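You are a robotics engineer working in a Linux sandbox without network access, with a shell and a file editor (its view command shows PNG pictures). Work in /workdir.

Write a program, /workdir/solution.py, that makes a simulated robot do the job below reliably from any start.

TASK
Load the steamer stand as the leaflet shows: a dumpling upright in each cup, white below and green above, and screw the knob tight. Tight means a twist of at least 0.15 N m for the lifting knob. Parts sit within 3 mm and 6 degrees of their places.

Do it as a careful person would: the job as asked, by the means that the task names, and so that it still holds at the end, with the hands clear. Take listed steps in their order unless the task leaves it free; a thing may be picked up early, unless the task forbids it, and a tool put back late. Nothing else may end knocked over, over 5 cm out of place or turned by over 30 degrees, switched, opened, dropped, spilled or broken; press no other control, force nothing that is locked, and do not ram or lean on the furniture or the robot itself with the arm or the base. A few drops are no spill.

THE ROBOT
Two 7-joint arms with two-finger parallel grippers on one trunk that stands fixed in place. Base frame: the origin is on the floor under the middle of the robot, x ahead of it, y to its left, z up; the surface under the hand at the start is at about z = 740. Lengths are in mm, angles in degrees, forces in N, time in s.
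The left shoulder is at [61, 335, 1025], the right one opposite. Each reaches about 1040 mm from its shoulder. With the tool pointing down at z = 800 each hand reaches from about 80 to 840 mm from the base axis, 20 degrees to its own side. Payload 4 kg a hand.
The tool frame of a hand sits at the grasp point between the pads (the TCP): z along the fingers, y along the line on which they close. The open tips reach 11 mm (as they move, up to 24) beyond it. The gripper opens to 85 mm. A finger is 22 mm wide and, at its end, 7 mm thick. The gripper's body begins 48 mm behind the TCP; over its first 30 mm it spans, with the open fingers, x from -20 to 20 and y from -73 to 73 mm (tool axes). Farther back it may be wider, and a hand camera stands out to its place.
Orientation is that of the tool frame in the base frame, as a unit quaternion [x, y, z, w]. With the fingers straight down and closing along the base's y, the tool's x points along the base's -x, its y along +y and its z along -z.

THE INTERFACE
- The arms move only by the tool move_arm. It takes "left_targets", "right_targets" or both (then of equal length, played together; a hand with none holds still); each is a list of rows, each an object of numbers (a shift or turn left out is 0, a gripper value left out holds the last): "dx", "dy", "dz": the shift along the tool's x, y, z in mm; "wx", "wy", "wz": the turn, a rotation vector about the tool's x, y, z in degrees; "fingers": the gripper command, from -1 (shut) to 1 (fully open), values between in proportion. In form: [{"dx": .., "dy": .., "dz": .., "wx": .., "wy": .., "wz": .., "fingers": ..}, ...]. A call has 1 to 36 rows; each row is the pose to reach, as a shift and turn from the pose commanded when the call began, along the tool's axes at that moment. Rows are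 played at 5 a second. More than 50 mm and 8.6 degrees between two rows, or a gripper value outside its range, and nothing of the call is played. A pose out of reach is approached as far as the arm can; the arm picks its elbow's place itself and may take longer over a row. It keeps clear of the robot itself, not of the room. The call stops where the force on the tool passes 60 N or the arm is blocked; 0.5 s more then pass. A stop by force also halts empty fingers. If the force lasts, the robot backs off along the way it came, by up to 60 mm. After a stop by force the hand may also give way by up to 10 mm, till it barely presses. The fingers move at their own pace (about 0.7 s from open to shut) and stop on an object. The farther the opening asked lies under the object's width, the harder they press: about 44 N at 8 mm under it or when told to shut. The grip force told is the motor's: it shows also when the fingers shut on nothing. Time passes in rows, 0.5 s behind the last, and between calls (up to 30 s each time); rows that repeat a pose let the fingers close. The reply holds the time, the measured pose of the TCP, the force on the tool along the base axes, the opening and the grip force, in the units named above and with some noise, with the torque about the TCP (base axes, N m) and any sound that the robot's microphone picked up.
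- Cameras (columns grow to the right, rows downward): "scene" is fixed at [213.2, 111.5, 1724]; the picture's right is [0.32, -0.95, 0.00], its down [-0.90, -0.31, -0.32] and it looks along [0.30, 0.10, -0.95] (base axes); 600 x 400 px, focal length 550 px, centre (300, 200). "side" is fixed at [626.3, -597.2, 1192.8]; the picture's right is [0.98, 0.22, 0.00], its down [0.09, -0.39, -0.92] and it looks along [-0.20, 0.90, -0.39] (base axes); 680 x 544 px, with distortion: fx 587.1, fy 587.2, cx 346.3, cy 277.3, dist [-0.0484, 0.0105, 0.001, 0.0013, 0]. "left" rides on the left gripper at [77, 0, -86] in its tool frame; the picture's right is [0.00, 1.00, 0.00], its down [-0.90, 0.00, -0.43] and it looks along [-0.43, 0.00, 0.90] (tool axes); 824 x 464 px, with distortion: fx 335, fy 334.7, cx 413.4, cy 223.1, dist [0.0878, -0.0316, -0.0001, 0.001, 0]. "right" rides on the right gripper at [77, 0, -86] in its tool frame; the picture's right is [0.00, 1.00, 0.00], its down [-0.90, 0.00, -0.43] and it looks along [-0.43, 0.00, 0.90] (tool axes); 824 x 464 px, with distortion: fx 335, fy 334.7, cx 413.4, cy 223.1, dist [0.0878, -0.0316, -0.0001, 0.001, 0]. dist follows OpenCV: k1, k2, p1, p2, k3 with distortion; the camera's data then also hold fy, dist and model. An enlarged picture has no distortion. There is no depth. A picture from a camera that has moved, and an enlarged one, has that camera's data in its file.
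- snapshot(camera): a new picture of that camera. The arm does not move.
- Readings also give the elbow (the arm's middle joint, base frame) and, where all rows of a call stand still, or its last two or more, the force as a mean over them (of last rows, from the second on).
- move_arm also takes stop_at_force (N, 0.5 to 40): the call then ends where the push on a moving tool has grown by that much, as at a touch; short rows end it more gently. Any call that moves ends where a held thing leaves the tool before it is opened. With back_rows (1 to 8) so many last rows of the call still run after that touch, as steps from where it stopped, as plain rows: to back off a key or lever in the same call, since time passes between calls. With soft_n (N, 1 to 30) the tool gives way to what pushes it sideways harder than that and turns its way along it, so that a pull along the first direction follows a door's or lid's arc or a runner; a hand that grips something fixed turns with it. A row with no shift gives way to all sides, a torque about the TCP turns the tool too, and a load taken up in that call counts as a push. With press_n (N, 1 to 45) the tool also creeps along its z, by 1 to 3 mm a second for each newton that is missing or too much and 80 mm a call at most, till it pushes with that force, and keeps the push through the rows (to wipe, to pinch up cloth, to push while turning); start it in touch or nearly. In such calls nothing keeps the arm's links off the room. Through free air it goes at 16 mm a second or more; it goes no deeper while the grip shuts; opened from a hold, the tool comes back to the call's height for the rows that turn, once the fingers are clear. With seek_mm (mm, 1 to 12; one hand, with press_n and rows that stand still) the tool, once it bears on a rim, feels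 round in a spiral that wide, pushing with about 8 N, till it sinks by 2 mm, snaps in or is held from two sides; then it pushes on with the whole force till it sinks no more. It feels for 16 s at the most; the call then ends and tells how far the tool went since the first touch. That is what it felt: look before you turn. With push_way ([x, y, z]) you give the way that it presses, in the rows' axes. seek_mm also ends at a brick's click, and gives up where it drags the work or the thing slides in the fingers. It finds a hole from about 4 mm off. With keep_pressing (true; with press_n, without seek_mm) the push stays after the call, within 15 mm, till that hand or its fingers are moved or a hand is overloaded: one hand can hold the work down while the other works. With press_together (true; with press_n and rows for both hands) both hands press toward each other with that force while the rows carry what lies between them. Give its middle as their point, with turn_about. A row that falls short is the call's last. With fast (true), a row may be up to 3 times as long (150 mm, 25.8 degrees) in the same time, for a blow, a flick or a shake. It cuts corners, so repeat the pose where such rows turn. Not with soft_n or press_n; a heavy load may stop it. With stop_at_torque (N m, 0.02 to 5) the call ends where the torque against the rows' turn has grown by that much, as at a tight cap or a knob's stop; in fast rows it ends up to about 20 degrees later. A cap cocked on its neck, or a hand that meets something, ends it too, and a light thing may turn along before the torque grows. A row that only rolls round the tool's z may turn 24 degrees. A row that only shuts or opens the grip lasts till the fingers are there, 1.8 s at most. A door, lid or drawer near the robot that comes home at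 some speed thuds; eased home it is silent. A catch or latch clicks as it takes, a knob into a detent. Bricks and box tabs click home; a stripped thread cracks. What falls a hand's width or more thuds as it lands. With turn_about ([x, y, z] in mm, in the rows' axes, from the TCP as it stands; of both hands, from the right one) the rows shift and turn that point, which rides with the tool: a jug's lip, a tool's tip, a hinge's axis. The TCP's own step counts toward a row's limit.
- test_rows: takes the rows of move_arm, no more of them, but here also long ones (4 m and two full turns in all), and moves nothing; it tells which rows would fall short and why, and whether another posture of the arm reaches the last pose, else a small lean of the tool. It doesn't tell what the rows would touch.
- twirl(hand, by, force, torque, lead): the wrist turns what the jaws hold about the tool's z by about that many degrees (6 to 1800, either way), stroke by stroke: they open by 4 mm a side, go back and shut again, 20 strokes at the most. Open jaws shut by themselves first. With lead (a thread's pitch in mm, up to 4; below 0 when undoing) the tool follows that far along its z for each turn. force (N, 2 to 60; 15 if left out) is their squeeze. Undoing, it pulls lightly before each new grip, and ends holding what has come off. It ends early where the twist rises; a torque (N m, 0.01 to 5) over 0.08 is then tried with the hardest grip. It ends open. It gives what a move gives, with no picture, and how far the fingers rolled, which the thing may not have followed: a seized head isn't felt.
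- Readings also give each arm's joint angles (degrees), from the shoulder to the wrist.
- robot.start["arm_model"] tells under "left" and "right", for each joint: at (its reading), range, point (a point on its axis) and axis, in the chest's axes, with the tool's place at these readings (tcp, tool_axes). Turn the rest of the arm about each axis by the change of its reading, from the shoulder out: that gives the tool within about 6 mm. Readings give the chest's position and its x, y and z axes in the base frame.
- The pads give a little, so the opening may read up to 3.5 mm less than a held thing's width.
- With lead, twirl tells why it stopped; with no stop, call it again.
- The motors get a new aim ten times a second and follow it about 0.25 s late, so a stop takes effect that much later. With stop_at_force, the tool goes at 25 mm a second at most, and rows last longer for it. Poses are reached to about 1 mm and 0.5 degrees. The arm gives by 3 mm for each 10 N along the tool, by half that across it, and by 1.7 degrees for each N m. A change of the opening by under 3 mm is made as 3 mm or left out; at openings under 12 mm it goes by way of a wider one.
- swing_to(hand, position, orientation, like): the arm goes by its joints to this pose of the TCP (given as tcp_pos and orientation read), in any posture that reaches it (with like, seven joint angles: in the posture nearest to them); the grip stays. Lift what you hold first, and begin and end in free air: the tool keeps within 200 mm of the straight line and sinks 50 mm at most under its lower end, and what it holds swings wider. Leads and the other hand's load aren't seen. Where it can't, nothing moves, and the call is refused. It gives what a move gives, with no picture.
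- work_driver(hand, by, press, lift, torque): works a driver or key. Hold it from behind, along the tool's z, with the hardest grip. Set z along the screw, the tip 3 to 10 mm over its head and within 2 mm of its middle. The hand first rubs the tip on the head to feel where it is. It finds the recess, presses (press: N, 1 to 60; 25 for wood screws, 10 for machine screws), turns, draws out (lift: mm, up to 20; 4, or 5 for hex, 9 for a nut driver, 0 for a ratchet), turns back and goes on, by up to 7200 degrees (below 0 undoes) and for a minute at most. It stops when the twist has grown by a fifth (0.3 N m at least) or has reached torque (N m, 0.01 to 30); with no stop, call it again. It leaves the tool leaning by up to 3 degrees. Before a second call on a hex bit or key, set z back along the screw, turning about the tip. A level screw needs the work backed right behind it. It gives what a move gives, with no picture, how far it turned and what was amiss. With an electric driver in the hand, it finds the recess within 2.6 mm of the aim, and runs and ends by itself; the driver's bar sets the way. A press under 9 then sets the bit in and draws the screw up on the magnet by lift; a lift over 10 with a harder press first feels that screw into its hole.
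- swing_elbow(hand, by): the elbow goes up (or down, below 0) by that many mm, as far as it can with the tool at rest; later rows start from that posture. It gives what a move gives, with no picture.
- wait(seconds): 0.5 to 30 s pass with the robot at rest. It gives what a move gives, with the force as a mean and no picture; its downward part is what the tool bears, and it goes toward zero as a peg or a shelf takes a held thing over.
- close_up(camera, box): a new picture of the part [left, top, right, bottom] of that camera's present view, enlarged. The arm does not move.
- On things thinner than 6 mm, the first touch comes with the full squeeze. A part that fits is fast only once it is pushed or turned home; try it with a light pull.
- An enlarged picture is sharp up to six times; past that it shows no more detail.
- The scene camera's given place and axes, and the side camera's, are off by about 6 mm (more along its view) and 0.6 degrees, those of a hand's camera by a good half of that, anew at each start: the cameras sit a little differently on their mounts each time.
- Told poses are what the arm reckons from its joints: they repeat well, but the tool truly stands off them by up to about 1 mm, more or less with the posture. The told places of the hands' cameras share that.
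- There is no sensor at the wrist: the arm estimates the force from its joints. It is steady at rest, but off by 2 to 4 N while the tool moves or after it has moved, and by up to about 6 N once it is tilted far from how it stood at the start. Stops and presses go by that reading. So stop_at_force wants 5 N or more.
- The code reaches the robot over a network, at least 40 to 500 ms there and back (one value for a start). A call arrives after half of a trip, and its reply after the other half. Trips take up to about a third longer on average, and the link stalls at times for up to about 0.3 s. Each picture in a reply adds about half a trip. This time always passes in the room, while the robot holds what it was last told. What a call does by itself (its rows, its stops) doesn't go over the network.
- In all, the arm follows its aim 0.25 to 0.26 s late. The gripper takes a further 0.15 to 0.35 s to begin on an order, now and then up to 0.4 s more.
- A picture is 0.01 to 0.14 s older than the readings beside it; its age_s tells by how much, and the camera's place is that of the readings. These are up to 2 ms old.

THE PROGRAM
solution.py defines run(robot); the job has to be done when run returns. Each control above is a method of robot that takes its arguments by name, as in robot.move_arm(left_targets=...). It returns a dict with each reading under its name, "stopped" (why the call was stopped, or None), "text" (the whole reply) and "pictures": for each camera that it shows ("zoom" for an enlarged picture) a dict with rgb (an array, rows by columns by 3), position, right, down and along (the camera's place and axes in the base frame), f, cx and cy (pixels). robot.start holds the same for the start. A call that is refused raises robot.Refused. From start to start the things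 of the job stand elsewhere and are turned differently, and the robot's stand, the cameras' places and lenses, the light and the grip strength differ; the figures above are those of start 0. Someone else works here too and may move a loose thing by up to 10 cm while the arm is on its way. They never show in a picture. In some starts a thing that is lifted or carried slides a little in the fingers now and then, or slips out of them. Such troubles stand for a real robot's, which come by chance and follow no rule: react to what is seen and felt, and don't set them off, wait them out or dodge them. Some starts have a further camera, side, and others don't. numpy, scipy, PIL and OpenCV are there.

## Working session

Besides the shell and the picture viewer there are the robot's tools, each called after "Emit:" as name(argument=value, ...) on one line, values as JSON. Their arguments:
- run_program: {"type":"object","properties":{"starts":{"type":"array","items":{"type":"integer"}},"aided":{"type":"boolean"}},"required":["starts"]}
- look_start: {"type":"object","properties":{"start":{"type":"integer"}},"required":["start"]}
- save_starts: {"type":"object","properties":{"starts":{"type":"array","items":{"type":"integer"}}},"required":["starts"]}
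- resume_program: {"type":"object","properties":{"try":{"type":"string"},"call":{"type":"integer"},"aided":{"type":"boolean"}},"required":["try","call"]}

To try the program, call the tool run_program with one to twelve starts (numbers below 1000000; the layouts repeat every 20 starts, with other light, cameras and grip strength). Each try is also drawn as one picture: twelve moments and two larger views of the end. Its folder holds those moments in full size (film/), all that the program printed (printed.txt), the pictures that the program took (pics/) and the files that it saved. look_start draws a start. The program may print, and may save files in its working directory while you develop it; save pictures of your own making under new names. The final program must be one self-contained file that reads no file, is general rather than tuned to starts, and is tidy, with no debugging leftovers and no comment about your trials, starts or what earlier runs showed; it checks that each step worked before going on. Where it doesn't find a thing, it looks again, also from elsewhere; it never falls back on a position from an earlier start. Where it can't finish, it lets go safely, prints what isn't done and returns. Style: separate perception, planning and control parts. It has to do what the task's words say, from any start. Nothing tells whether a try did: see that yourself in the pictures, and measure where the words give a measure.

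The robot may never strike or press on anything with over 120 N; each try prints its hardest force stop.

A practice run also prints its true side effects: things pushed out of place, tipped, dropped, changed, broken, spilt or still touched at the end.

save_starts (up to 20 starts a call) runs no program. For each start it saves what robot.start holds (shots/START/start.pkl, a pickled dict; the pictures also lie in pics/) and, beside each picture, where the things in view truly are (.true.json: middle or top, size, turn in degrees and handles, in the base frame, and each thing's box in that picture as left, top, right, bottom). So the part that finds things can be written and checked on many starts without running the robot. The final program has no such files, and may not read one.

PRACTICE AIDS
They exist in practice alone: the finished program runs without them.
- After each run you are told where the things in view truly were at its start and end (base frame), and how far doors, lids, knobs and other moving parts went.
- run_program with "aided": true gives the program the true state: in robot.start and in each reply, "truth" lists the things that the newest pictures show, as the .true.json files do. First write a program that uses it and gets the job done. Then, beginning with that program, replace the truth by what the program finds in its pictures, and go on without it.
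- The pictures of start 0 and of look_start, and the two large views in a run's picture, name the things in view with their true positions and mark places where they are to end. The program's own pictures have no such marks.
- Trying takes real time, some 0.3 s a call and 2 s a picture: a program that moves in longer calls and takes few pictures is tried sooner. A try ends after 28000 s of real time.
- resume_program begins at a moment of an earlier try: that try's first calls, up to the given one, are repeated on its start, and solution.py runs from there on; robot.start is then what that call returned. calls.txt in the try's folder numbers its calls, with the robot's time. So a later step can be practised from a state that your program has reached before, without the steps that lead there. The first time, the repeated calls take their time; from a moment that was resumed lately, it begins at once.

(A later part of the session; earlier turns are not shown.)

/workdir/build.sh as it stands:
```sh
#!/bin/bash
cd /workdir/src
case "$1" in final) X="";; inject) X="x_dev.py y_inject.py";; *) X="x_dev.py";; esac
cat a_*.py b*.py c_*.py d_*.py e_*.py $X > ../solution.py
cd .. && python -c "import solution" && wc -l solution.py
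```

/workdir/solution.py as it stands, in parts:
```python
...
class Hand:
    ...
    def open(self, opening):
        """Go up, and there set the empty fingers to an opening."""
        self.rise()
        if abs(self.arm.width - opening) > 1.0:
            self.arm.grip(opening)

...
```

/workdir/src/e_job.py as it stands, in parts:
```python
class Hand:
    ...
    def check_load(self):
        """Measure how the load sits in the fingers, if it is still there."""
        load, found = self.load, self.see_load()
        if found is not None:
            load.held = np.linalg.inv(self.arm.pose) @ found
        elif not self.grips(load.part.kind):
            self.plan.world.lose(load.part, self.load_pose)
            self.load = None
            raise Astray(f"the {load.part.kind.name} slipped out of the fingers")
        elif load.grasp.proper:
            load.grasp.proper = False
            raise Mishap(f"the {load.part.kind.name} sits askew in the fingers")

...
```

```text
truly, at the end (base frame, mm): steamer stand middle [488.0, 165.0, 793.0], turned -91.0 degrees; short sleeve middle [488.0, 165.0, 762.0], turned -99.0 degrees; steamer plate middle [487.0, 166.0, 783.0], turned -90.0 degrees; white potato dumpling middle [454.0, 201.0, 790.0], turned -45.0 degrees; white potato dumpling middle [520.0, 133.0, 790.0], turned -37.0 degrees; white potato dumpling middle [454.0, 132.0, 790.0], turned -26.0 degrees; white potato dumpling middle [522.0, 200.0, 790.0], turned 126.0 degrees; long sleeve middle [487.0, 165.0, 802.0], turned -77.0 degrees; steamer plate middle [487.0, 166.0, 830.0], turned -90.0 degrees; green potato dumpling middle [521.0, 201.0, 837.0], turned 15.0 degrees; green potato dumpling middle [452.0, 133.0, 837.0], turned 33.0 degrees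; green potato dumpling middle [521.0, 133.0, 837.0], turned -1.0 degrees; green potato dumpling middle [454.0, 201.0, 837.0], turned 22.0 degrees; lifting knob middle [488.0, 165.0, 857.0], turned 148.0 degrees; peg board middle [381.0, 166.0, 750.0], turned -89.0 degrees; steamer stand leaflet middle [691.0, 132.0, 873.0], turned -89.0 degrees
                                                                                                                                                                                                                                                                                                                                                                                                                                                                                                                                                                                                                                                                                                                                                                                                                                                                                                                                                                                                                                                                                                                                                                                                                                                                                                                                                                                                                                                                                                                                                                                                                                                                                                                                                                                                                                                                                                                                                                                                                                                                                                                                    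                                                                                                                                                                                                                                                                                                                                                                                                                                                              .

start 67: the program ran to its end; ended at 2409 s after 1314 calls; force stops 0; side effects: none; picture: runs/046_start67/film.png
truly, at the start (base frame, mm): steamer stand middle [565.0, 265.0, 793.0], turned -92.0 degrees; short sleeve middle [383.0, 314.0, 758.0], turned -84.0 degrees; steamer plate middle [416.0, 451.0, 751.0], turned -92.0 degrees; white potato dumpling middle [583.0, 560.0, 763.0], turned -93.0 degrees; white potato dumpling middle [580.0, 504.0, 763.0], turned -56.0 degrees; white potato dumpling middle [577.0, 448.0, 763.0], turned -19.0 degrees; white potato dumpling middle [574.0, 392.0, 763.0], turned 18.0 degrees; long sleeve middle [389.0, 256.0, 765.0], turned -84.0 degrees; steamer plate middle [430.0, 47.0, 751.0], turned -89.0 degrees; green potato dumpling middle [587.0, 133.0, 763.0], turned -94.0 degrees; green potato dumpling middle [583.0, 77.0, 763.0], turned -57.0 degrees; green potato dumpling middle [579.0, 21.0, 763.0], turned -20.0 degrees; green potato dumpling middle [574.0, -35.0, 763.0], turned 17.0 degrees; lifting knob middle [396.0, 198.0, 773.0], turned -84.0 degrees; peg board middle [389.0, 256.0, 750.0], turned -84.0 degrees; white dumpling board middle [578.0, 476.0, 744.0], turned -93.0 degrees
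truly, at the end (base frame, mm): steamer stand middle [565.0, 266.0, 793.0], turned -91.0 degrees; short sleeve middle [566.0, 266.0, 762.0], turned -106.0 degrees; steamer plate middle [566.0, 265.0, 783.0], turned -90.0 degrees; white potato dumpling middle [531.0, 301.0, 790.0], turned -74.0 degrees; white potato dumpling middle [599.0, 231.0, 790.0], turned -160.0 degrees; white potato dumpling middle [532.0, 232.0, 790.0], turned -12.0 degrees; white potato dumpling middle [598.0, 300.0, 790.0], turned 2.0 degrees; long sleeve middle [565.0, 266.0, 802.0], turned 0.0 degrees; steamer plate middle [565.0, 266.0, 830.0], turned -89.0 degrees; green potato dumpling middle [600.0, 303.0, 837.0], turned 9.0 degrees; green potato dumpling middle [532.0, 233.0, 837.0], turned 63.0 degrees; green potato dumpling middle [530.0, 301.0, 837.0], turned -120.0 degrees; green potato dumpling middle [599.0, 234.0, 837.0], turned 2.0 degrees; lifting knob middle [565.0, 266.0, 857.0], turned -88.0 degrees; steamer stand leaflet middle [746.0, 269.0, 873.0], turned -91.0 degrees; peg board middle [389.0, 256.0, 750.0], turned -83.0 degrees
                                                                                                                                                                                                                                                                                                                                                                                                                                                                                                                                                                                                                                                                                                                                                                                                                                                                                                                                                                                                                                                                                                                                                                                                                                                                                                   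                                                                                                                                                                                                                                                                                                                                                                                                                                                                                                                                                                                                                                                                                                                                                                                                                                                                                                                                                                                                                                                                                                                                                                                                                                                                                               .

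start 68: the program ran to its end; ended at 1467 s after 756 calls; force stops 0; side effects: none; picture: runs/046_start68/film.png
truly, at the start (base frame, mm): steamer stand middle [535.0, 165.0, 793.0], turned -90.0 degrees; short sleeve middle [363.0, 228.0, 758.0], turned -63.0 degrees; steamer plate middle [428.0, 367.0, 751.0], turned -90.0 degrees; white potato dumpling middle [573.0, 443.0, 763.0], turned -88.0 degrees; white potato dumpling middle [575.0, 387.0, 763.0], turned -51.0 degrees; white potato dumpling middle [577.0, 331.0, 763.0], turned -14.0 degrees; white potato dumpling middle [579.0, 275.0, 763.0], turned 23.0 degrees; long sleeve middle [389.0, 176.0, 765.0], turned -63.0 degrees; steamer plate middle [425.0, -47.0, 751.0], turned -83.0 degrees; green potato dumpling middle [571.0, 10.0, 763.0], turned -88.0 degrees; green potato dumpling middle [573.0, -46.0, 763.0], turned -51.0 degrees; green potato dumpling middle [575.0, -102.0, 763.0], turned -14.0 degrees; green potato dumpling middle [577.0, -158.0, 763.0], turned 23.0 degrees; lifting knob middle [415.0, 124.0, 773.0], turned -63.0 degrees; white dumpling board middle [576.0, 359.0, 744.0], turned -88.0 degrees; peg board middle [389.0, 176.0, 750.0], turned -63.0 degrees
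truly, at the end (base frame, mm): steamer stand middle [535.0, 165.0, 793.0], turned -91.0 degrees; short sleeve middle [535.0, 165.0, 762.0], turned -50.0 degrees; steamer plate middle [535.0, 166.0, 783.0], turned -90.0 degrees; white potato dumpling middle [501.0, 199.0, 790.0], turned -41.0 degrees; white potato dumpling middle [569.0, 130.0, 790.0], turned -155.0 degrees; white potato dumpling middle [501.0, 132.0, 790.0], turned 92.0 degrees; white potato dumpling middle [569.0, 200.0, 790.0], turned 7.0 degrees; long sleeve middle [535.0, 165.0, 802.0], turned 3.0 degrees; steamer plate middle [535.0, 166.0, 830.0], turned -90.0 degrees; green potato dumpling middle [569.0, 200.0, 837.0], turned 17.0 degrees; green potato dumpling middle [502.0, 132.0, 837.0], turned 11.0 degrees; green potato dumpling middle [570.0, 133.0, 837.0], turned 1.0 degrees; green potato dumpling middle [501.0, 200.0, 837.0], turned 24.0 degrees; lifting knob middle [535.0, 165.0, 857.0], turned -147.0 degrees; steamer stand leaflet middle [735.0, 151.0, 873.0], turned -88.0 degrees; peg board middle [389.0, 176.0, 750.0], turned -63.0 degrees
                                                                                                                                                                                                                                                                                                                                                                                                                                                                                                                                                                                                                                                                                                                                                                                                                                                                                                                                                                                                                                                                                                                                                                                                                                                                                                     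                                                                                                                                                                                                                                                                                                                                                                                                                                                                                                                                                                                                                                                                                                                                                                                                                                                                                                                                                                                                                                                                                                                                                                                                                                                                                             .

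start 69: the program ran to its end; ended at 4940 s after 1486 calls; force stops 0; side effects: none; picture: runs/046_start69/film.png
truly, at the start (base frame, mm): steamer stand middle [535.0, 165.0, 793.0], turned -90.0 degrees; short sleeve middle [379.0, 220.0, 758.0], turned -72.0 degrees; steamer plate middle [404.0, 379.0, 751.0], turned -89.0 degrees; white potato dumpling middle [581.0, 467.0, 763.0], turned -95.0 degrees; white potato dumpling middle [576.0, 411.0, 763.0], turned -58.0 degrees; white potato dumpling middle [571.0, 355.0, 763.0], turned -21.0 degrees; white potato dumpling middle [566.0, 299.0, 763.0], turned 16.0 degrees; long sleeve middle [397.0, 165.0, 765.0], turned -72.0 degrees; steamer plate middle [411.0, -73.0, 751.0], turned -84.0 degrees; green potato dumpling middle [584.0, 59.0, 763.0], turned -90.0 degrees; green potato dumpling middle [584.0, 3.0, 763.0], turned -53.0 degrees; green potato dumpling middle [584.0, -53.0, 763.0], turned -16.0 degrees; green potato dumpling middle [584.0, -109.0, 763.0], turned 21.0 degrees; lifting knob middle [415.0, 109.0, 773.0], turned -72.0 degrees; white dumpling board middle [574.0, 383.0, 744.0], turned -95.0 degrees; green dumpling board middle [584.0, -25.0, 744.0], turned -90.0 degrees
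truly, at the end (base frame, mm): steamer stand middle [535.0, 165.0, 793.0], turned -90.0 degrees; short sleeve middle [535.0, 165.0, 762.0], turned 12.0 degrees; steamer plate middle [535.0, 166.0, 783.0], turned -90.0 degrees; white potato dumpling middle [672.0, 406.0, 755.0], turned 168.0 degrees; white potato dumpling middle [570.0, 131.0, 790.0], turned -149.0 degrees; white potato dumpling middle [501.0, 131.0, 790.0], turned -22.0 degrees; white potato dumpling middle [570.0, 200.0, 790.0], turned 16.0 degrees; long sleeve middle [396.0, 164.0, 765.0], turned -72.0 degrees; steamer plate middle [411.0, -73.0, 751.0], turned -84.0 degrees; green potato dumpling middle [584.0, 59.0, 763.0], turned -90.0 degrees; green potato dumpling middle [584.0, 3.0, 763.0], turned -53.0 degrees; green potato dumpling middle [584.0, -53.0, 763.0], turned -16.0 degrees; green potato dumpling middle [584.0, -109.0, 763.0], turned 21.0 degrees; lifting knob middle [414.0, 109.0, 773.0], turned -72.0 degrees; white dumpling board middle [574.0, 383.0, 744.0], turned -95.0 degrees; steamer stand leaflet middle [733.0, 151.0, 873.0], turned -91.0 degrees
                                                                                                                                                                                                                                                                                                                                                                                                                                                                                                                                                                                                                                                                                                                                                                                                                                                                                                                                                                                                                                                                                                                                                                                                                                                                                      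                                                                                                                                                                                                                                                                                                                                                                                                                                                                                                                                                                                                                                                                                                                                                                                                                                                                                                                                                                                                                                                                                                                                                                                                                                                                                                            .

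start 70: the program ran to its end; ended at 3139 s after 1132 calls; force stops 0; side effects: none; picture: runs/046_start70/film.png
truly, at the start (base frame, mm): steamer stand middle [435.0, 165.0, 793.0], turned -90.0 degrees; short sleeve middle [297.0, 269.0, 758.0], turned -96.0 degrees; steamer plate middle [327.0, 425.0, 751.0], turned 70.0 degrees; white potato dumpling middle [484.0, 439.0, 763.0], turned -90.0 degrees; white potato dumpling middle [484.0, 383.0, 763.0], turned -53.0 degrees; white potato dumpling middle [484.0, 327.0, 763.0], turned -16.0 degrees; white potato dumpling middle [484.0, 271.0, 763.0], turned 21.0 degrees; long sleeve middle [291.0, 212.0, 765.0], turned -96.0 degrees; steamer plate middle [329.0, -62.0, 751.0], turned -101.0 degrees; green potato dumpling middle [484.0, 59.0, 763.0], turned -90.0 degrees; green potato dumpling middle [484.0, 3.0, 763.0], turned -53.0 degrees; green potato dumpling middle [484.0, -53.0, 763.0], turned -16.0 degrees; green potato dumpling middle [484.0, -109.0, 763.0], turned 21.0 degrees; lifting knob middle [284.0, 154.0, 773.0], turned -96.0 degrees; green dumpling board middle [484.0, -25.0, 744.0], turned -90.0 degrees; white dumpling board middle [484.0, 355.0, 744.0], turned -90.0 degrees
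truly, at the end (base frame, mm): steamer stand middle [435.0, 165.0, 793.0], turned -91.0 degrees; short sleeve middle [434.0, 165.0, 762.0], turned 103.0 degrees; steamer plate middle [435.0, 166.0, 783.0], turned 90.0 degrees; white potato dumpling middle [400.0, 200.0, 790.0], turned -46.0 degrees; white potato dumpling middle [469.0, 132.0, 790.0], turned -158.0 degrees; white potato dumpling middle [398.0, 132.0, 790.0], turned 89.0 degrees; white potato dumpling middle [467.0, 200.0, 790.0], turned 5.0 degrees; long sleeve middle [435.0, 166.0, 802.0], turned -1.0 degrees; steamer plate middle [435.0, 165.0, 830.0], turned -91.0 degrees; green potato dumpling middle [470.0, 199.0, 837.0], turned 14.0 degrees; green potato dumpling middle [400.0, 132.0, 837.0], turned 51.0 degrees; green potato dumpling middle [468.0, 131.0, 837.0], turned -1.0 degrees; green potato dumpling middle [402.0, 200.0, 837.0], turned 21.0 degrees; lifting knob middle [435.0, 165.0, 857.0], turned -71.0 degrees; steamer stand leaflet middle [637.0, 170.0, 873.0], turned -90.0 degrees; peg board middle [290.0, 212.0, 750.0], turned -96.0 degrees
                                                                                                                                                                                                                                                                                                                                                                                                                                                                                                                                                                                                                                                                                                                                                                                                                                                                                                                                                                                                                                                                                                                                                                                                                                                                                                     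                                                                                                                                                                                                                                                                                                                                                                                                                                                                                                                                                                                                                                                                                                                                                                                                                                                                                                                                                                                                                                                                                                                                                                                                                                                                                             .

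start 71: the program ran to its end; ended at 3676 s after 1673 calls; force stops 0; side effects: none; picture: runs/046_start71/film.png
truly, at the start (base frame, mm): steamer stand middle [535.0, 165.0, 793.0], turned -90.0 degrees; short sleeve middle [415.0, 230.0, 758.0], turned -90.0 degrees; steamer plate middle [418.0, 405.0, 751.0], turned -96.0 degrees; white potato dumpling middle [583.0, 455.0, 763.0], turned -90.0 degrees; white potato dumpling middle [583.0, 399.0, 763.0], turned -53.0 degrees; white potato dumpling middle [583.0, 343.0, 763.0], turned -16.0 degrees; white potato dumpling middle [582.0, 287.0, 763.0], turned 21.0 degrees; long sleeve middle [415.0, 172.0, 765.0], turned -90.0 degrees; steamer plate middle [447.0, -75.0, 751.0], turned -99.0 degrees; green potato dumpling middle [604.0, 20.0, 763.0], turned -91.0 degrees; green potato dumpling middle [603.0, -36.0, 763.0], turned -54.0 degrees; green potato dumpling middle [602.0, -92.0, 763.0], turned -17.0 degrees; green potato dumpling middle [602.0, -148.0, 763.0], turned 20.0 degrees; lifting knob middle [415.0, 114.0, 773.0], turned -90.0 degrees; carrying handle middle [410.0, -641.0, 786.0], turned -90.0 degrees; tiffin carrier middle [545.0, -620.0, 827.0], turned -90.0 degrees
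truly, at the end (base frame, mm): steamer stand middle [535.0, 165.0, 793.0], turned -90.0 degrees; short sleeve middle [534.0, 165.0, 762.0], turned -54.0 degrees; steamer plate middle [535.0, 165.0, 783.0], turned -91.0 degrees; white potato dumpling middle [567.0, 130.0, 790.0], turned -76.0 degrees; white potato dumpling middle [500.0, 131.0, 790.0], turned -69.0 degrees; white potato dumpling middle [570.0, 199.0, 790.0], turned 89.0 degrees; white potato dumpling middle [501.0, 200.0, 790.0], turned 30.0 degrees; long sleeve middle [534.0, 165.0, 802.0], turned -45.0 degrees; steamer plate middle [534.0, 165.0, 830.0], turned -88.0 degrees; green potato dumpling middle [634.0, 171.0, 755.0], turned 2.0 degrees; green potato dumpling middle [568.0, 201.0, 837.0], turned 54.0 degrees; green potato dumpling middle [504.0, 130.0, 837.0], turned 92.0 degrees; green potato dumpling middle [570.0, 133.0, 837.0], turned 43.0 degrees; lifting knob middle [417.0, 117.0, 773.0], turned -88.0 degrees; steamer stand leaflet middle [752.0, 193.0, 873.0], turned -90.0 degrees; white dumpling board middle [583.0, 371.0, 744.0], turned -90.0 degrees
                                                                                                                                                                                                                                                                                                                                                                                                                                                                                                                                                                                                                                                                                                                                                                                                                                                                                                                                                                                                                                                                                                                                                                                                                                                                                         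                                                                                                                                                                                                                                                                                                                                                                                                                                                                                                                                                                                                                                                                                                                                                                                                                                                                                                                                                                                                                                                                                                                                                                                                                                                                                                         .
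```

```bash
cd /workdir && ./build.sh; for d in runs/046_*; do echo "== ${d:9}"; grep -E "DROP|Trouble|Not done|END|Traceback|Error" $d/printed.txt | sed 's/Trouble: the //; s/ out of the fingers//' | cut -c1-110 | tr '\n' ';'; echo; done
```

```text
2216 solution.py
== start64
DROP short sleeve moving [385. 159. 903.];short sleeve slipped.;plate is not where it was.;DROP white dumpling top [571. 357. 899.];white dumpling slipped.;DROP white dumpling moving [559. 351. 897.];white dumpling slipped.;DROP long sleeve top [355. 101. 912.];long sleeve slipped.;DROP green dumpling moving [563.  26. 898.];green dumpling slipped.;DROP green dumpling over [575. 179. 899.];green dumpling slipped.;DROP knob top [350.  42. 928.];knob slipped.;END 1171 2415.0 tight True rolled 2169.0 elbow 386.0 325.0 wall 510.0 cpu 141;
== start65
DROP white dumpling tilt [481. 380. 906.];white dumpling slipped.;DROP white dumpling tilt [393. 415. 900.];white dumpling slipped.;DROP long sleeve moving [270. 181. 913.];long sleeve slipped.;Trouble: something is in the hand's way.;Trouble: something is in the hand's way.;DROP green dumpling tilt [481. -51. 907.];green dumpling slipped.;DROP green dumpling tilt [451. -33. 906.];green dumpling slipped.;DROP knob tilt [248. 117. 930.];knob slipped.;END 1293 2718.3 tight True rolled 2169.0 elbow 399.1 331.0 wall 510.0 cpu 180;
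== start66
DROP short sleeve tilt [380. 225. 904.];short sleeve slipped.;DROP white dumpling top [519. 360. 900.];white dumpling slipped.;DROP green dumpling moving [520.  51. 900.];green dumpling slipped.;DROP knob tilt [378. 110. 931.];knob slipped.;knob slipped.;END 1036 2242.5 tight True rolled 2169.0 elbow 388.0 326.9 wall 516.0 cpu 202;
== start67
DROP white dumpling moving [571. 367. 899.];white dumpling slipped.;DROP long sleeve over [533. 272. 913.];long sleeve slipped.;DROP green dumpling top [587. 134. 898.];green dumpling slipped.;DROP green dumpling moving [575. 164. 898.];green dumpling slipped.;DROP green dumpling moving [577.  50. 899.];green dumpling slipped.;DROP green dumpling moving [478.  40. 899.];green dumpling slipped.;DROP knob tilt [395. 198. 929.];knob slipped.;END 1314 2408.4 tight True rolled 2169.0 elbow 436.0 369.9 wall 612.0 cpu 135;
== start68
DROP long sleeve moving [441. 172. 913.];long sleeve slipped.;DROP plate moving [442.   6. 906.];plate slipped.;DROP green dumpling over [509. 164. 899.];green dumpling slipped.;END 756 1466.3 tight True rolled 2169.0 elbow 399.9 324.0 wall 510.0 cpu 62;
== start69
DROP short sleeve moving [452. 192. 903.];short sleeve slipped.;DROP white dumpling tilt [579. 444. 907.];white dumpling slipped.;Trouble: no white dumpling is to be found.;Trouble: no white dumpling is to be found.;Stopped, as no white dumpling is to be found. Not done: fit the white dumpling, fit the long sleeve, fit the p;END 1486 4939.4 tight False rolled 0 elbow 382.2 0 wall 510.0 cpu 673;
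== start70
DROP short sleeve tilt [299. 273. 902.];short sleeve slipped.;DROP long sleeve moving [327. 202. 913.];long sleeve slipped.;long sleeve slipped.;DROP knob moving [357. 160. 929.];knob slipped.;knob slipped.;END 1132 3138.4 tight True rolled 2169.0 elbow 405.2 325.9 wall 510.0 cpu 243;
== start71
DROP short sleeve tilt [415. 230. 904.];short sleeve slipped.;short sleeve slipped.;Trouble: something is in the hand's way.;Trouble: something is in the hand's way.;DROP white dumpling tilt [570. 256. 905.];white dumpling slipped.;DROP green dumpling tilt [586.  59. 904.];green dumpling slipped.;DROP green dumpling tilt [584. -72. 904.];green dumpling slipped.;Trouble: something is in the hand's way.;Trouble: something is in the hand's way.;Trouble: something is in the hand's way.;Trouble: something is in the hand's way.;Trouble: something is in the hand's way.;Trouble: something is in the hand's way.;Trouble: something is in the hand's way.;Trouble: something is in the hand's way.;Trouble: something is in the hand's way.;Trouble: something is in the hand's way.;Stopped, as a step would not work. Not done: fit the green dumpling, fit the knob, tighten the knob.;END 1672 3676.3 tight False rolled 0 elbow 393.2 0 wall 510.0 cpu 415;
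```

```bash
cd /workdir; echo == 67; grep -nE "cup .*|DROP green|in place|salvage green" runs/046_start67/printed.txt | tail -42 | cut -c1-120 | grep -v "s=0.[0-3]" | tail -34; echo == 69; sed -n '/DROP white/,$p' runs/046_start69/printed.txt | grep -E "fallen|stock|truth|Trouble" | cut -c1-170 | head -24
```

```text
== 67
132:     #415 cup sight_in_cup<sits s=0.88 off [0. 0.] err [ 0.  -0.3 -0.4] tilt 0.0/0
133:     #415 cup sight_in_cup<sits s=0.89 off [-1.  -0.5] err [ 0.   0.2 -0.4] tilt 0.0/0
134:     #415 cup sight_in_cup<sits s=0.86 off [-1.  1.] err [ 0.  -0.3 -0.3] tilt 0.0/0
144:The plate is in place.
154:DROP green dumpling top [587. 134. 898.]
175:     #584 cup sight_in_cup<seat s=0.73 off [ 0.  -0.5] err [ 0.4 -0.3 -0.5] tilt 0.0/0
176:The green dumpling is in place.
186:DROP green dumpling moving [575. 164. 898.]
193:     #657 cup sight_in_cup<sits s=0.86 off [ 0.  -0.5] err [ 0.  -0.3 -0.5] tilt 0.0/0
208:     #704 cup sight_in_cup<seat s=0.75 off [0.5 1. ] err [-0.3  0.2 -0.6] tilt 0.0/0
209:The green dumpling is in place.
217:DROP green dumpling moving [577.  50. 899.]
224:     #755 cup sight_in_cup<sits s=0.84 off [1.5 1.5] err [ 0.3 -0.4 -0.5] tilt 0.0/0
225:     #755 cup sight_in_cup<sits s=0.86 off [0.5 1. ] err [-0.4 -0.1 -0.6] tilt 0.0/0
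239:     #800 cup sight_in_cup<seat s=0.69 off [0.  0.5] err [ 0.1 -0.2 -0.5] tilt 0.0/0
240:The green dumpling is in place.
242:     salvage green dumpling tilt 123 ang [-158.  -37.    0.] w 38.2 gap 20.0 slide False
262:DROP green dumpling moving [478.  40. 899.]
269:     #966 cup sight_in_cup<sits s=0.79 off [1.5 1.5] err [-0.1 -0.3 -0.5] tilt 0.0/0
270:     #966 cup sight_in_cup<sits s=0.87 off [0.5 1. ] err [ 0.1  0.1 -0.6] tilt 0.0/0
271:     #966 cup sight_in_cup<sits s=0.87 off [-0.5  0.5] err [-0.9 -0.3 -0.5] tilt 0.0/0
276:     salvage green dumpling tilt 139 ang [-146.  -37.    0.] w 38.1 gap 19.4 slide False
284:     salvage green dumpling tilt 139 ang [ 59. -42.   0.] w 38.7 gap 99.0 slide False
306:     #1194 cup sight_in_cup<seat s=0.68 off [-1.   1.5] err [-0.2  0.5 -0.5] tilt 0.0/0
307:The green dumpling is in place.
318:     #1223 cup sight_in_cup<sits s=0.77 off [1.5 1.5] err [ 0.3 -0.3 -0.5] tilt 0.0/0
319:     #1223 cup sight_in_cup<sits s=0.87 off [0.5 1. ] err [ 0.4  0.1 -0.6] tilt 0.0/0
320:     #1223 cup sight_in_cup<sits s=0.86 off [0.  0.5] err [-0.1 -0.3 -0.5] tilt 0.0/0
321:     #1223 cup sight_in_cup<sits s=0.78 off [-1.   1.5] err [-0.2  0.6 -0.5] tilt 0.0/0
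335:The knob is in place.
340:     #1314 cup sight_in_cup<sits s=0.69 off [1.  1.5] err [-0.2 -0.7 -0.5] tilt 0.0/0
341:     #1314 cup sight_in_cup<sits s=0.86 off [0.5 1. ] err [ 0.1  0.  -0.6] tilt 0.0/0
342:     #1314 cup sight_in_cup<sits s=0.88 off [0. 1.] err [ 0.6 -0.2 -0.5] tilt 0.0/0
343:     #1314 cup sight_in_cup<sits s=0.77 off [-1.   1.5] err [-0.2  0.5 -0.5] tilt 0.0/0
== 69
Trouble: the white dumpling slipped out of the fingers.
     #350 stock pl[411,-75,741,0] gr[583,-110,748,0] gr[583,-55,748,0] gr[583,1,748,0] gr[583,57,748,0] lo[396,163,748,0] kn[414,107,748,0]
        truth sh[535,165,762,180] wh[672,406,755,138] wh[570,131,790,0] wh[501,131,790,0] wh[570,200,790,0]
     #358 fallen white dumpling at [586. 446. 762.] 3v s=0.37 -> [602. 472. 744.] err [-70.1  66.1 -10.5] tilt 89.5/138
     #368 fallen white dumpling at [614. 493. 762.] 3v s=0.35 -> [601. 470. 748.] err [-70.8  64.   -7.3] tilt 44.8/138
     #378 fallen white dumpling at [559. 493. 762.] 3v s=0.34 -> [535. 487. 749.] err [-137.    81.5   -5.6] tilt 141.7/138
     #387 fallen white dumpling at [531. 446. 762.] 3v s=0.26 -> [561. 463. 752.] err [-110.7   56.7   -3.4] tilt 95.7/138
     #394 fallen white dumpling at [559. 398. 762.] 3v s=0.28 -> [557. 417. 744.] err [-115.    10.6  -11.3] tilt 82.9/138
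     #401 fallen white dumpling at [614. 398. 762.] 3v s=0.29 -> [630. 387. 755.] err [-42.4 -18.8  -0.3] tilt 3.6/138
     #407 fallen white dumpling at [569. 198. 795.] 3v s=0.49 -> [555. 185. 811.] err [-14.9 -14.5  21. ] tilt 65.2/0
     #413 fallen white dumpling at [555. 185. 811.] 3v s=0.47 -> [555. 183. 813.] err [-15.2 -17.   22.9] tilt 69.3/0
     #419 fallen white dumpling at [501. 130. 795.] 3v s=0.42 -> [518. 101. 783.] err [ 16.7 -30.3  -6.7] tilt 93.0/0
     #425 fallen white dumpling at [518. 101. 783.] 3v s=0.46 -> [516. 100. 787.] err [ 15.1 -30.9  -3.5] tilt 89.0/0
     #431 fallen white dumpling at [569. 130. 795.] 3v s=0.44 -> [557. 116. 810.] err [-12.6 -14.9  19.8] tilt 74.5/0
     #437 fallen white dumpling at [557. 116. 810.] 3v s=0.44 -> [553. 120. 814.] err [-16.5 -11.2  24.3] tilt 70.7/0
     #443 fallen white dumpling at [501. 198. 795.] 3v s=0.30 -> [505. 203. 780.] err [-65.2   2.6 -10. ] tilt 15.2/0
     #449 fallen white dumpling at [394.  -7. 762.] 3v s=0.37 -> [384. -39. 766.] err [-117.4 -169.7  -24.4] tilt 39.5/0
     #456 fallen white dumpling at [ 460. -125.  762.] 3v s=0.35 -> [450. -99. 750.] err [ -50.6 -229.6  -40.4] tilt 21.5/0
     #463 fallen white dumpling at [ 610. -227.  762.] 2v s=0.40 -> [ 604. -242.  755.] err [  34.4 -372.7  -34.6] tilt 21.3/0
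     #471 fallen white dumpling at [ 604. -242.  755.] 2v s=0.40 -> [ 605. -237.  755.] err [  35.  -367.6  -34.6] tilt 104.2/0
     #482 fallen white dumpling at [ 582. -229.  762.] 3v s=0.39 -> [ 612. -245.  756.] err [  41.5 -376.2  -34. ] tilt 5.6/0
     #490 fallen white dumpling at [ 612. -245.  756.] 2v s=0.36 -> [ 604. -239.  747.] err [  33.9 -369.7  -43.4] tilt 71.9/0
     #497 fallen white dumpling at [616. 164. 795.] 3v s=0.40 -> [602. 174. 784.] err [ 31.7 -26.   -6.2] tilt 63.1/0
     #503 fallen white dumpling at [602. 174. 784.] 3v s=0.37 -> [602. 173. 782.] err [ 32.1 -26.7  -7.7] tilt 68.2/0
```

View /workdir/runs/046_start69/film.png

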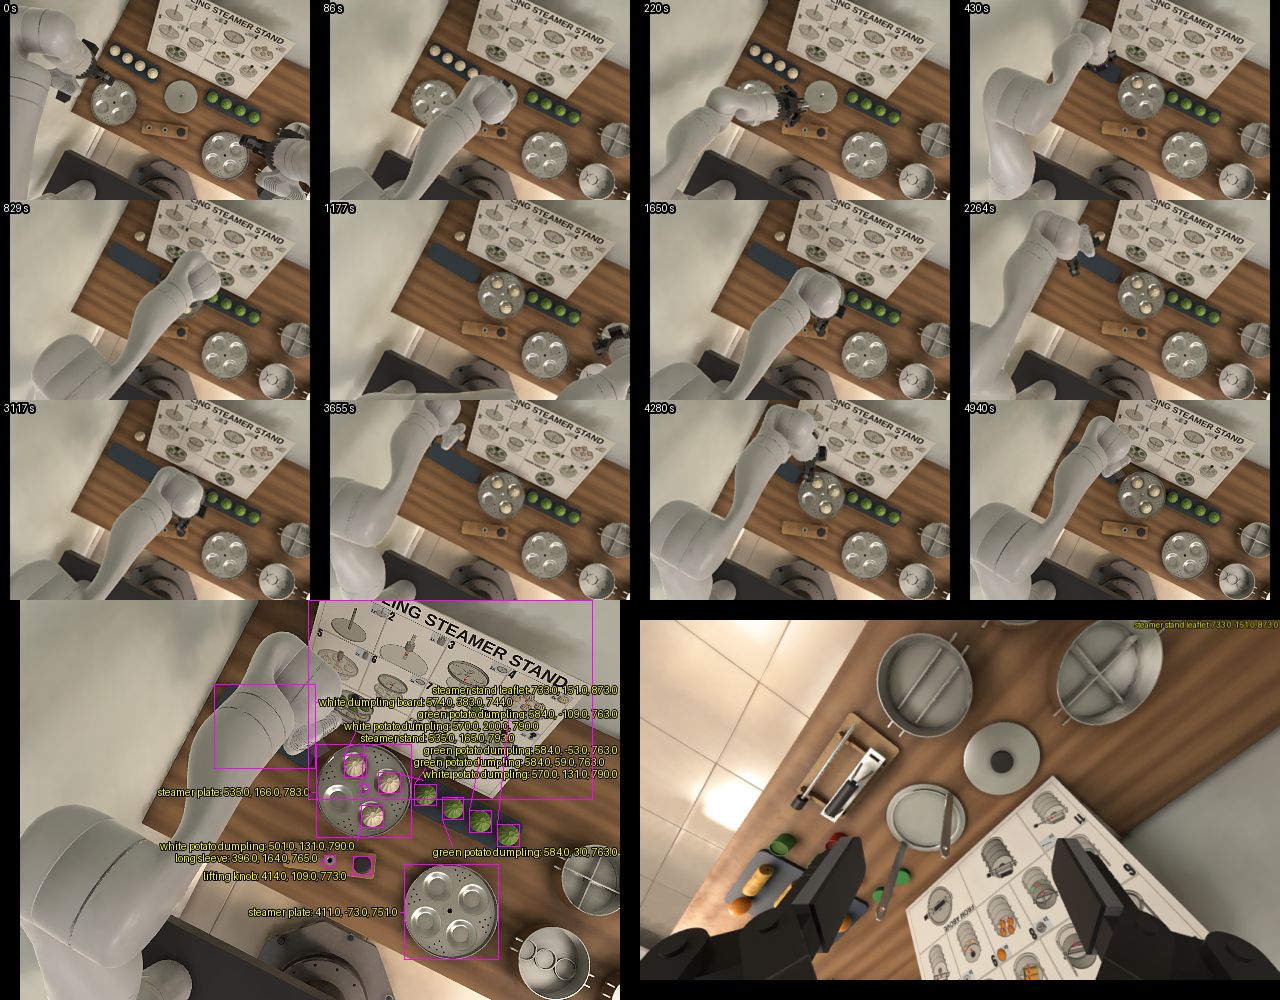

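```bash
cd /workdir && ./build.sh final && python - <<'EOF'
import ast,re,collections
src=open('solution.py').read(); t=ast.parse(src)
used=collections.Counter()
for n in ast.walk(t):
    if isinstance(n,ast.Name) and isinstance(n.ctx,ast.Load): used[n.id]+=1
    if isinstance(n,ast.Attribute) and isinstance(n.ctx,ast.Load): used[n.attr]+=1
defs=[]
for n in ast.walk(t):
    if isinstance(n,(ast.FunctionDef,ast.ClassDef)): defs.append(n.name)
    if isinstance(n,ast.Name) and isinstance(n.ctx,ast.Store): defs.append(n.id)
    if isinstance(n,ast.Attribute) and isinstance(n.ctx,ast.Store): defs.append(n.attr)
    if isinstance(n,ast.alias): defs.append((n.asname or n.name).split('.')[0])
print('unused',sorted({d for d in defs if not used[d] and not d.startswith('__')}))
for f in ast.walk(t):
    if isinstance(f,ast.FunctionDef):
        loads={n.id for n in ast.walk(f) if isinstance(n,ast.Name) and isinstance(n.ctx,ast.Load)}
        st={n.id for n in ast.walk(f) if isinstance(n,ast.Name) and isinstance(n.ctx,ast.Store)}|{a.arg for a in f.args.args}
        u=[x for x in st-loads if x not in('_','self')]
        if u: print(f.name,'unused locals',u)
print('long',[(i+1,len(l)) for i,l in enumerate(src.split('\n')) if len(l)>120])
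print('longest functions',sorted(((f.end_lineno-f.lineno+1,f.name) for f in ast.walk(t) if isinstance(f,ast.FunctionDef)),reverse=True)[:6])
EOF
grep -nE "#" solution.py | grep -v "=====" | cut -c1-140; grep -nE "open\(|pickle|truth|print\(|debug|trial|TODO" solution.py | cut -c1-150
```

```text
2136 solution.py
unused ['_']
tighten unused locals ['attempt']
long [(1023, 122), (1280, 121)]
longest functions [(27, 'hunt'), (27, 'fit_outline'), (25, 'take'), (23, 'fit_next'), (23, '__init__'), (21, 'thread')]
21:# Models of the parts and of the hand
39:    pinch_height: float  # of the pinched spot over the part's underside
40:    pinch_depth: float   # of that spot behind the fingertips
41:    width: float         # opening that holds the part
42:    opening: float       # opening that clears the part
247:# Perception
250:UNREADABLE_PICTURE = (ValueError, IndexError, cv2.error)  # raised where a picture shows nothing to measure
346:# ----- Plates, by the pattern of their vents ---------------------------------
458:# ----- Round parts, by their outlines ----------------------------------------
584:# ----- Dumplings, by their pleats as well -------------------------------------
614:# ----- Parts in any attitude, from several sides ------------------------------
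666:# ----- Close measurements of a part whose place is roughly known -------------
708:# ----- Colours, and the search of the table ----------------------------------
870:# Planning
892:    proper: bool                # whether the part can be fitted with this hold
893:    slide: np.ndarray = None    # level shift by which the hand comes in under an overhang
1046:    # ----- Reach and clearance -----
1119:    # ----- Ways through free air -----
1149:    # ----- Places to look from, and to look at -----
1211:    # ----- Grasps that fit a part, and poses that set it in its place -----
1300:    # ----- Picking up what has fallen, and standing it on a spare spot -----
1388:# Control
1665:    # ----- The whole table -----
1747:    # ----- One loose part -----
1807:    # ----- The stand and what is on it -----
1892:# The job
1955:    # ----- One part -----
2109:    # ----- The knob -----
1554:    def open(self, opening):
1668:        self.hand.open(FULL_OPENING)
1753:        self.hand.open(FULL_OPENING)
1874:            self.hand.open(FULL_OPENING)
1933:                print(f"Trouble: {trouble}.")
1944:        print(f"Stopped, as {reason}. Not done: {', '.join(undone)}.")
1976:        print(f"The {part.kind.name} is in place.")
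2007:                self.hand.open(grasp.opening)
2027:        hand.open(grasp.opening)
2114:        hand.open(KNOB.opening)
2128:        print("The knob is tight.")
```

```bash
cd /workdir && cat src/b4_survey.py | sed -n 1,203p
```

```text
# ----- Close measurements of a part whose place is roughly known -------------

LEAST_SUPPORT, SEATED_SUPPORT, FALLEN_SUPPORT, DUMPLING_SUPPORT, SURE_SUPPORT = 0.38, 0.43, 0.53, 0.58, 0.6


def slid_to(view, kind, where, floor):
    """A pose that looks the same in a view but stands at another height."""
    ray = carry(where, kind.height / 2 * UP) - view.position
    return shifted(where, ray * (floor - where[2, 3]) / ray[2])


def measure_standing(view, kind, guess, floors=()):
    """A part that stands near a guess, at the same height or at that of a floor that suits it clearly better."""
    starts = [guess] + [slid_to(view, kind, guess, floor) for floor in floors if abs(floor - guess[2, 3]) > 3.0]
    fits = [fit_outline([view], kind, search_outline([view], kind, start, grid(LEVEL, 8.0)), LEVEL) for start in starts]
    return max(fits, key=lambda fit: fit.support + 0.08 * (fit is fits[0]))


def measure_height(views, kind, guess):
    """The pose of an upright part that may stand higher or lower than a guess."""
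    return fit_outline(views, kind, search_outline(views, kind, guess, grid([UP], 10.0)), np.eye(3)).pose


def measure_held(view, kind, tool, opening, guess):
    """A part between the pads, which may have slid along them or swung about the line on which they close."""
    x, y, z = tool[:3, :3].T
    if kind in DUMPLINGS:
        side = unit(np.cross(y, guess[:3, 2]))
        guess = pose(guess[:3, 3], np.column_stack([side, np.cross(guess[:3, 2], side), guess[:3, 2]]))
        squash = np.diag([1.0, min((opening + 1.7) / (2 * kind.radius), 1.0), 1.0, 1.0])
        fit = search_dumpling(view, guess @ squash, grid([side], 8.0, 0.5))
        return Fit(fit.pose @ np.linalg.inv(squash), fit.support)
    pivot, fits = carry(guess, kind.pinch_height * UP), []
    for swing in (0.0, 8.0, -8.0, 16.0, -16.0, 24.0, -24.0):
        start = pose(pivot, turn(swing * y)) @ pose(-pivot) @ guess
        start = search_outline([view], kind, start, grid([x, z], 9.0))
        fits.append(fit_outline([view], kind, fit_outline([view], kind, start, [x, y, z]).pose, [x, y, z], [y]))
        if fits[-1].support > 0.65:
            break
    return max(fits, key=lambda fit: fit.support)


# ----- Colours, and the search of the table ----------------------------------

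TABLE_CHART = Chart(pose(NOMINAL_TABLE * UP), (100, -450), (950, 800), 3.0)


class Palette:
    """Tells colours apart by how they differ from the table's wood, which undoes a colour cast."""

    def __init__(self, view):
        rgb, shown = TABLE_CHART.flat(view)
        tints = self._tint(rgb[shown])
        tints = tints[np.abs(tints[:, 1]) < 0.2]
        self.reference = np.median(tints[tints[:, 0] > np.percentile(tints[:, 0], 93) - 0.15], axis=0)

    @staticmethod
    def _tint(rgb):
        red, green, blue = np.moveaxis(np.log(rgb + 8.0), -1, 0)
        return np.stack([red - blue, green - (red + blue) / 2], -1)

    def _offsets(self, rgb):
        """Warmth and greenness of colours, as against the wood."""
        return np.moveaxis(self._tint(rgb) - self.reference, -1, 0)

    def wood(self, rgb):
        warmth, greenness = self._offsets(rgb)
        return (np.abs(warmth) < 0.22) & (np.abs(greenness) < 0.09)

    def board(self, rgb):
        return self._offsets(rgb)[0] < -0.65

    def like(self, kind, rgb, view):
        """Where colours from a view could belong to a kind of part."""
        warmth, greenness = self._offsets(rgb)
        if kind is GREEN:
            return greenness > 0.13
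        grey = (warmth < -0.18) & (greenness < 0.13) & ~self.board(rgb)
        sparse = view.rgb[::8, ::8]
        wood = self.wood(sparse)
        light = rgb.mean(-1) / (np.median(sparse[wood].mean(-1)) if wood.mean() > 0.03 else 0.6 * sparse.mean())
        if kind is WHITE:
            return grey & (light > 0.9)
        return grey & (light < 0.9) if kind is KNOB else grey

    def suits(self, part, views):
        """Whether a part is green in some views just if its kind is."""
        points = part.middle + circle(0.0, 6.0, 8)
        green = [self.like(GREEN, view.sample(view.rgb, view.project(points)), view) for view in views]
        return (np.mean(green) > 0.5) == (part.kind is GREEN)


class Room:
    """The table, and what hems it in: a wall at its left end, the leaflet leaning away at the back, clutter."""

    def __init__(self, views, palette):
        wood, board = False, False
        for view in views:
            rgb, shown = TABLE_CHART.flat(view)
            wood = wood | ndimage.binary_opening(shown & palette.wood(rgb) & (rgb.mean(2) > 25), iterations=2)
            board = board | shown & palette.board(rgb)
        cells = np.argwhere(wood & (wood.sum(1, keepdims=True) > 8))
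        places = TABLE_CHART.place(cells)
        self.area, self.wall = (places.min(0), places.max(0)), places[:, 1].max()
        hull = cv2.convexHull(cells[:, ::-1].astype(np.int32))
        top = cv2.fillConvexPoly(np.zeros(wood.shape, np.uint8), hull, 1).astype(bool)
        labels, count = ndimage.label(ndimage.binary_opening(top & ~wood & ~board, iterations=3))
        patches = [TABLE_CHART.place(np.argwhere(labels == n + 1)) for n in range(count)]
        sheet = max(patches, key=lambda patch: len(patch) * (patch[:, 0].max() > self.area[1][0] - 100.0))
        self.leaflet_foot = np.median([sheet[sheet[:, 1] == y, 0].min() for y in np.unique(sheet[:, 1])]) - 6.0
        others = np.vstack([np.zeros((0, 2))] + [patch for patch in patches if patch is not sheet and len(patch) > 400])
        self.covered = np.unique(np.round(others / 20.0), axis=0) * 20.0
        self.clutter = np.zeros((0, 2))
        inland = ndimage.distance_transform_edt(top) * TABLE_CHART.step > 55.0
        self.spots = TABLE_CHART.place(np.argwhere(inland[::6, ::6]) * 6)

    def explain(self, parts):
        """Count as clutter whatever covers the table and is not one of these parts."""
        unexplained = np.all([np.linalg.norm(self.covered - part.pose[:2, 3], axis=1) > part.kind.radius + 45.0
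                              for part in parts], axis=0)
        self.clutter = self.covered[unexplained]

    def open_at(self, point):
        """Whether a part may be looked for at a point: before the leaflet and off the clutter."""
        return point[0] < self.leaflet_foot and np.all(np.linalg.norm(self.clutter - point[:2], axis=1) > 20.0)


def disc(radius):
    size = math.ceil(radius)
    return (np.hypot(*np.mgrid[-size:size + 1, -size:size + 1]) <= radius).astype(np.float32)


def colour_spots(views, palette, kind, height, area):
    """Places at a height where the views show a patch of a kind's colour and size; best first."""
    chart = Chart(pose(height * UP), *area, 2.0)
    votes, weight = 0.0, 1e-6
    for view in views:
        rgb, shown = chart.flat(view)
        steepness = shown * unit(view.position - chart.points)[..., 2] ** 8
        votes, weight = votes + steepness * palette.like(kind, rgb, view), weight + steepness
    share = (votes / weight).astype(np.float32)
    inner, edge, outer = (disc((kind.radius + more) / chart.step) for more in (-1.0, 3.0, 9.0))
    within, near, far = (cv2.filter2D(share, -1, kernel, borderType=cv2.BORDER_CONSTANT)
                         for kernel in (inner, edge, outer))
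    score = within / inner.sum() - (far - near) / (outer.sum() - edge.sum())
    return chart.place(peaks(score, int(kind.radius), 0.2)[:16])


def best_views(views, point, count=2):
    """The views that show a point most nearly from above."""
    showing = [view for view in views if view.shows(view.project(point + circle(0.0, 12.0, 8))).all()]
    return sorted(showing, key=lambda view: -unit(view.position - point)[2])[:count]


def find_standing(views, palette, room, kind, floors):
    """Fits of upright parts of a kind on the table, standing at one of some heights."""
    top = BELLY[2] if kind in DUMPLINGS else kind.height
    fits = []
    for spot in colour_spots(views, palette, kind, floors[0] + top, room.area):
        seen = np.r_[spot, floors[0] + top]
        witnesses = best_views(views, seen) if room.open_at(spot) else []
        for floor in floors if witnesses else ():
            ray = seen - witnesses[0].position
            guess = pose(seen + ray * (floor - floors[0]) / ray[2] - top * UP)
            guess = search_outline(witnesses, kind, guess, grid(LEVEL, 7.0))
            fit = fit_outline(witnesses, kind, guess, LEVEL)
            if fit.support > 0.3:
                rise = fit_outline(witnesses, kind, fit.pose, np.eye(3)).pose[2, 3] - floor
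                fits.append(Fit(fit.pose, fit.support / (1.0 + (rise / 6.0) ** 2)))
    return fits


def find_plates(views, height, area):
    """Fits of the plates that lie about level at a height within an area."""
    plane, fits = pose((height + FLOOR_HEIGHT) * UP), []
    for view in views:
        low = np.maximum(np.subtract(area[0], PLATE.radius), view.position[:2] - 280.0)
        high = np.minimum(np.add(area[1], PLATE.radius), view.position[:2] + 280.0)
        if np.all(high > low + PLATE.radius):
            fits += [Fit(plate, len(vent_sightings(view, plate)[0]) / len(VENTS))
                     for plate in plates_on(view, Chart(plane, low, high, 0.6))]
    return fits


def take_stock(views, palette, room, table, wanted, known=()):
    """The wanted parts (kinds, with repeats) that the views show on the table, besides some known ones."""
    options = []
    for kind in set(wanted):
        if kind is PLATE:
            fits = find_plates(views, table, room.area)
        else:
            floors = [table] if kind is STAND else [table + BOARD_HEIGHT, table]
            fits = find_standing(views, palette, room, kind, floors)
        options += [(fit.support, Part(kind, fit.pose)) for fit in fits if fit.support > LEAST_SUPPORT]
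    wanted, found = list(wanted), []
    for _, part in sorted(options, key=lambda option: -option[0]):
        if part.kind in wanted and all(apart(part.pose, other.pose) > 0.8 * (part.kind.radius + other.kind.radius)
                                       for other in [*known, *found]):
            wanted.remove(part.kind)
            found.append(part)
    return found
```

```bash
cd /workdir && sed -n '1021,1025p;1278,1281p' solution.py; grep -n "def viewpoints" -B2 -A22 solution.py | head -50; sed -n '/def check_stand/,/world.move_stand/p' solution.py
```

```text
    """How high over a floor the TCP has to stay: the fingertips keep just clear, the rest well clear."""
    points = hand_points(opening)
    return float((np.where(points[:, 2] > -20.0, 1.5, 8.0) - carry(tool_pose((0, 0, 0), 0.0, pitch), points)[:, 2]).max())


                       + self.cost(goal @ grip, kind.opening, rings))
        goals = [pose(place, turn((yaw - tool_angles(grip)[0]) * UP)) for yaw in self.YAWS]
        return min(goals, key=lambda goal: self.cost(shifted(goal @ grip, self.release_lift(kind)), kind.opening, rings))

1156-        return self.cleared(shifted(tool, spot - seen), body)
1157-
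1158:    def viewpoints(self, spot, body, choices):
1159-        """Those of some (wrist turn, pitch, height) viewpoints that the arm reaches with ease."""
1160-        tools = [self.viewpoint(spot, body, *choice) for choice in choices]
1161-        return [tool for tool in tools if self.strain(tool) < 20.0]
1162-
1163-    def three_sides(self, spot, body, but):
1164-        """Up to three viewpoints, well apart, from which as little as possible hides a spot."""
1165-        turns = (120, 0, -120, 60, -60, 150, -150, 90, -90, 30, -30)
1166-        tools = self.viewpoints(spot, body, [(way, pitch, 110) for pitch in (-12, -30) for way in turns])
1167-        rings, chosen = self.world.obstacles(but), []
1168-        rings = rings[(rings[:, 2] > 0) | (np.linalg.norm(rings[:, :2] - spot[:2], axis=1) > rings[:, 3])]
1169-        for tool in sorted(tools, key=lambda tool: not self.in_sight(tool, spot, rings)):
1170-            if all(np.linalg.norm(carry(tool, CAMERA) - carry(other, CAMERA)) > 70.0 for other in chosen):
1171-                chosen.append(tool)
1172-        return sorted(chosen[:3], key=self.wrist_turn)
1173-
1174-    def scan(self, attempt):
1175-        """Tool poses from which the camera sees the whole of the work, from the wall onwards."""
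1176-        x, height = ((420.0, 215.0), (350.0, 260.0), (470.0, 190.0))[attempt % 3]
1177-        tools = [tool_pose((x, self.world.room.wall - back, self.world.table + height), 90.0)
1178-                 for back in np.arange(80.0, 700.0, 140.0) + 35.0 * (attempt % 3)]
1179-        return [tool for tool in tools if self.strain(tool) < 30.0]
1180-
    def check_stand(self, view):
        """Follow the stand by its top plate or its disc; if it is not where it was, look for it."""
        world = self.world
        mark = world.top_plate or world.stand
        found = self.sight(mark, LEAST_SUPPORT, view)
        for view in self.views(mark.middle, self.SEARCH_VIEWS) if found is None else ():
            if mark.kind is PLATE:
                found = find_plate(view, mark.pose, 130.0)
                found = found if found is not None and abs(found[2, 3] - mark.pose[2, 3]) < 12.0 else None
            else:
                fits = find_standing([view], self.palette, world.room, STAND, [world.table])
                found = next((fit.pose for fit in fits if fit.support > 0.5), None)
            if found is not None:
                break
        if found is None:
            raise Mishap("the stand is not to be seen")
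        found = pose((*found[:2, 3], mark.pose[2, 3]), turn(bearing(found[:3, 0]) * UP))
        world.move_stand(found @ np.linalg.inv(pose(mark.pose[:3, 3], turn(bearing(mark.pose[:3, 0]) * UP))))
```

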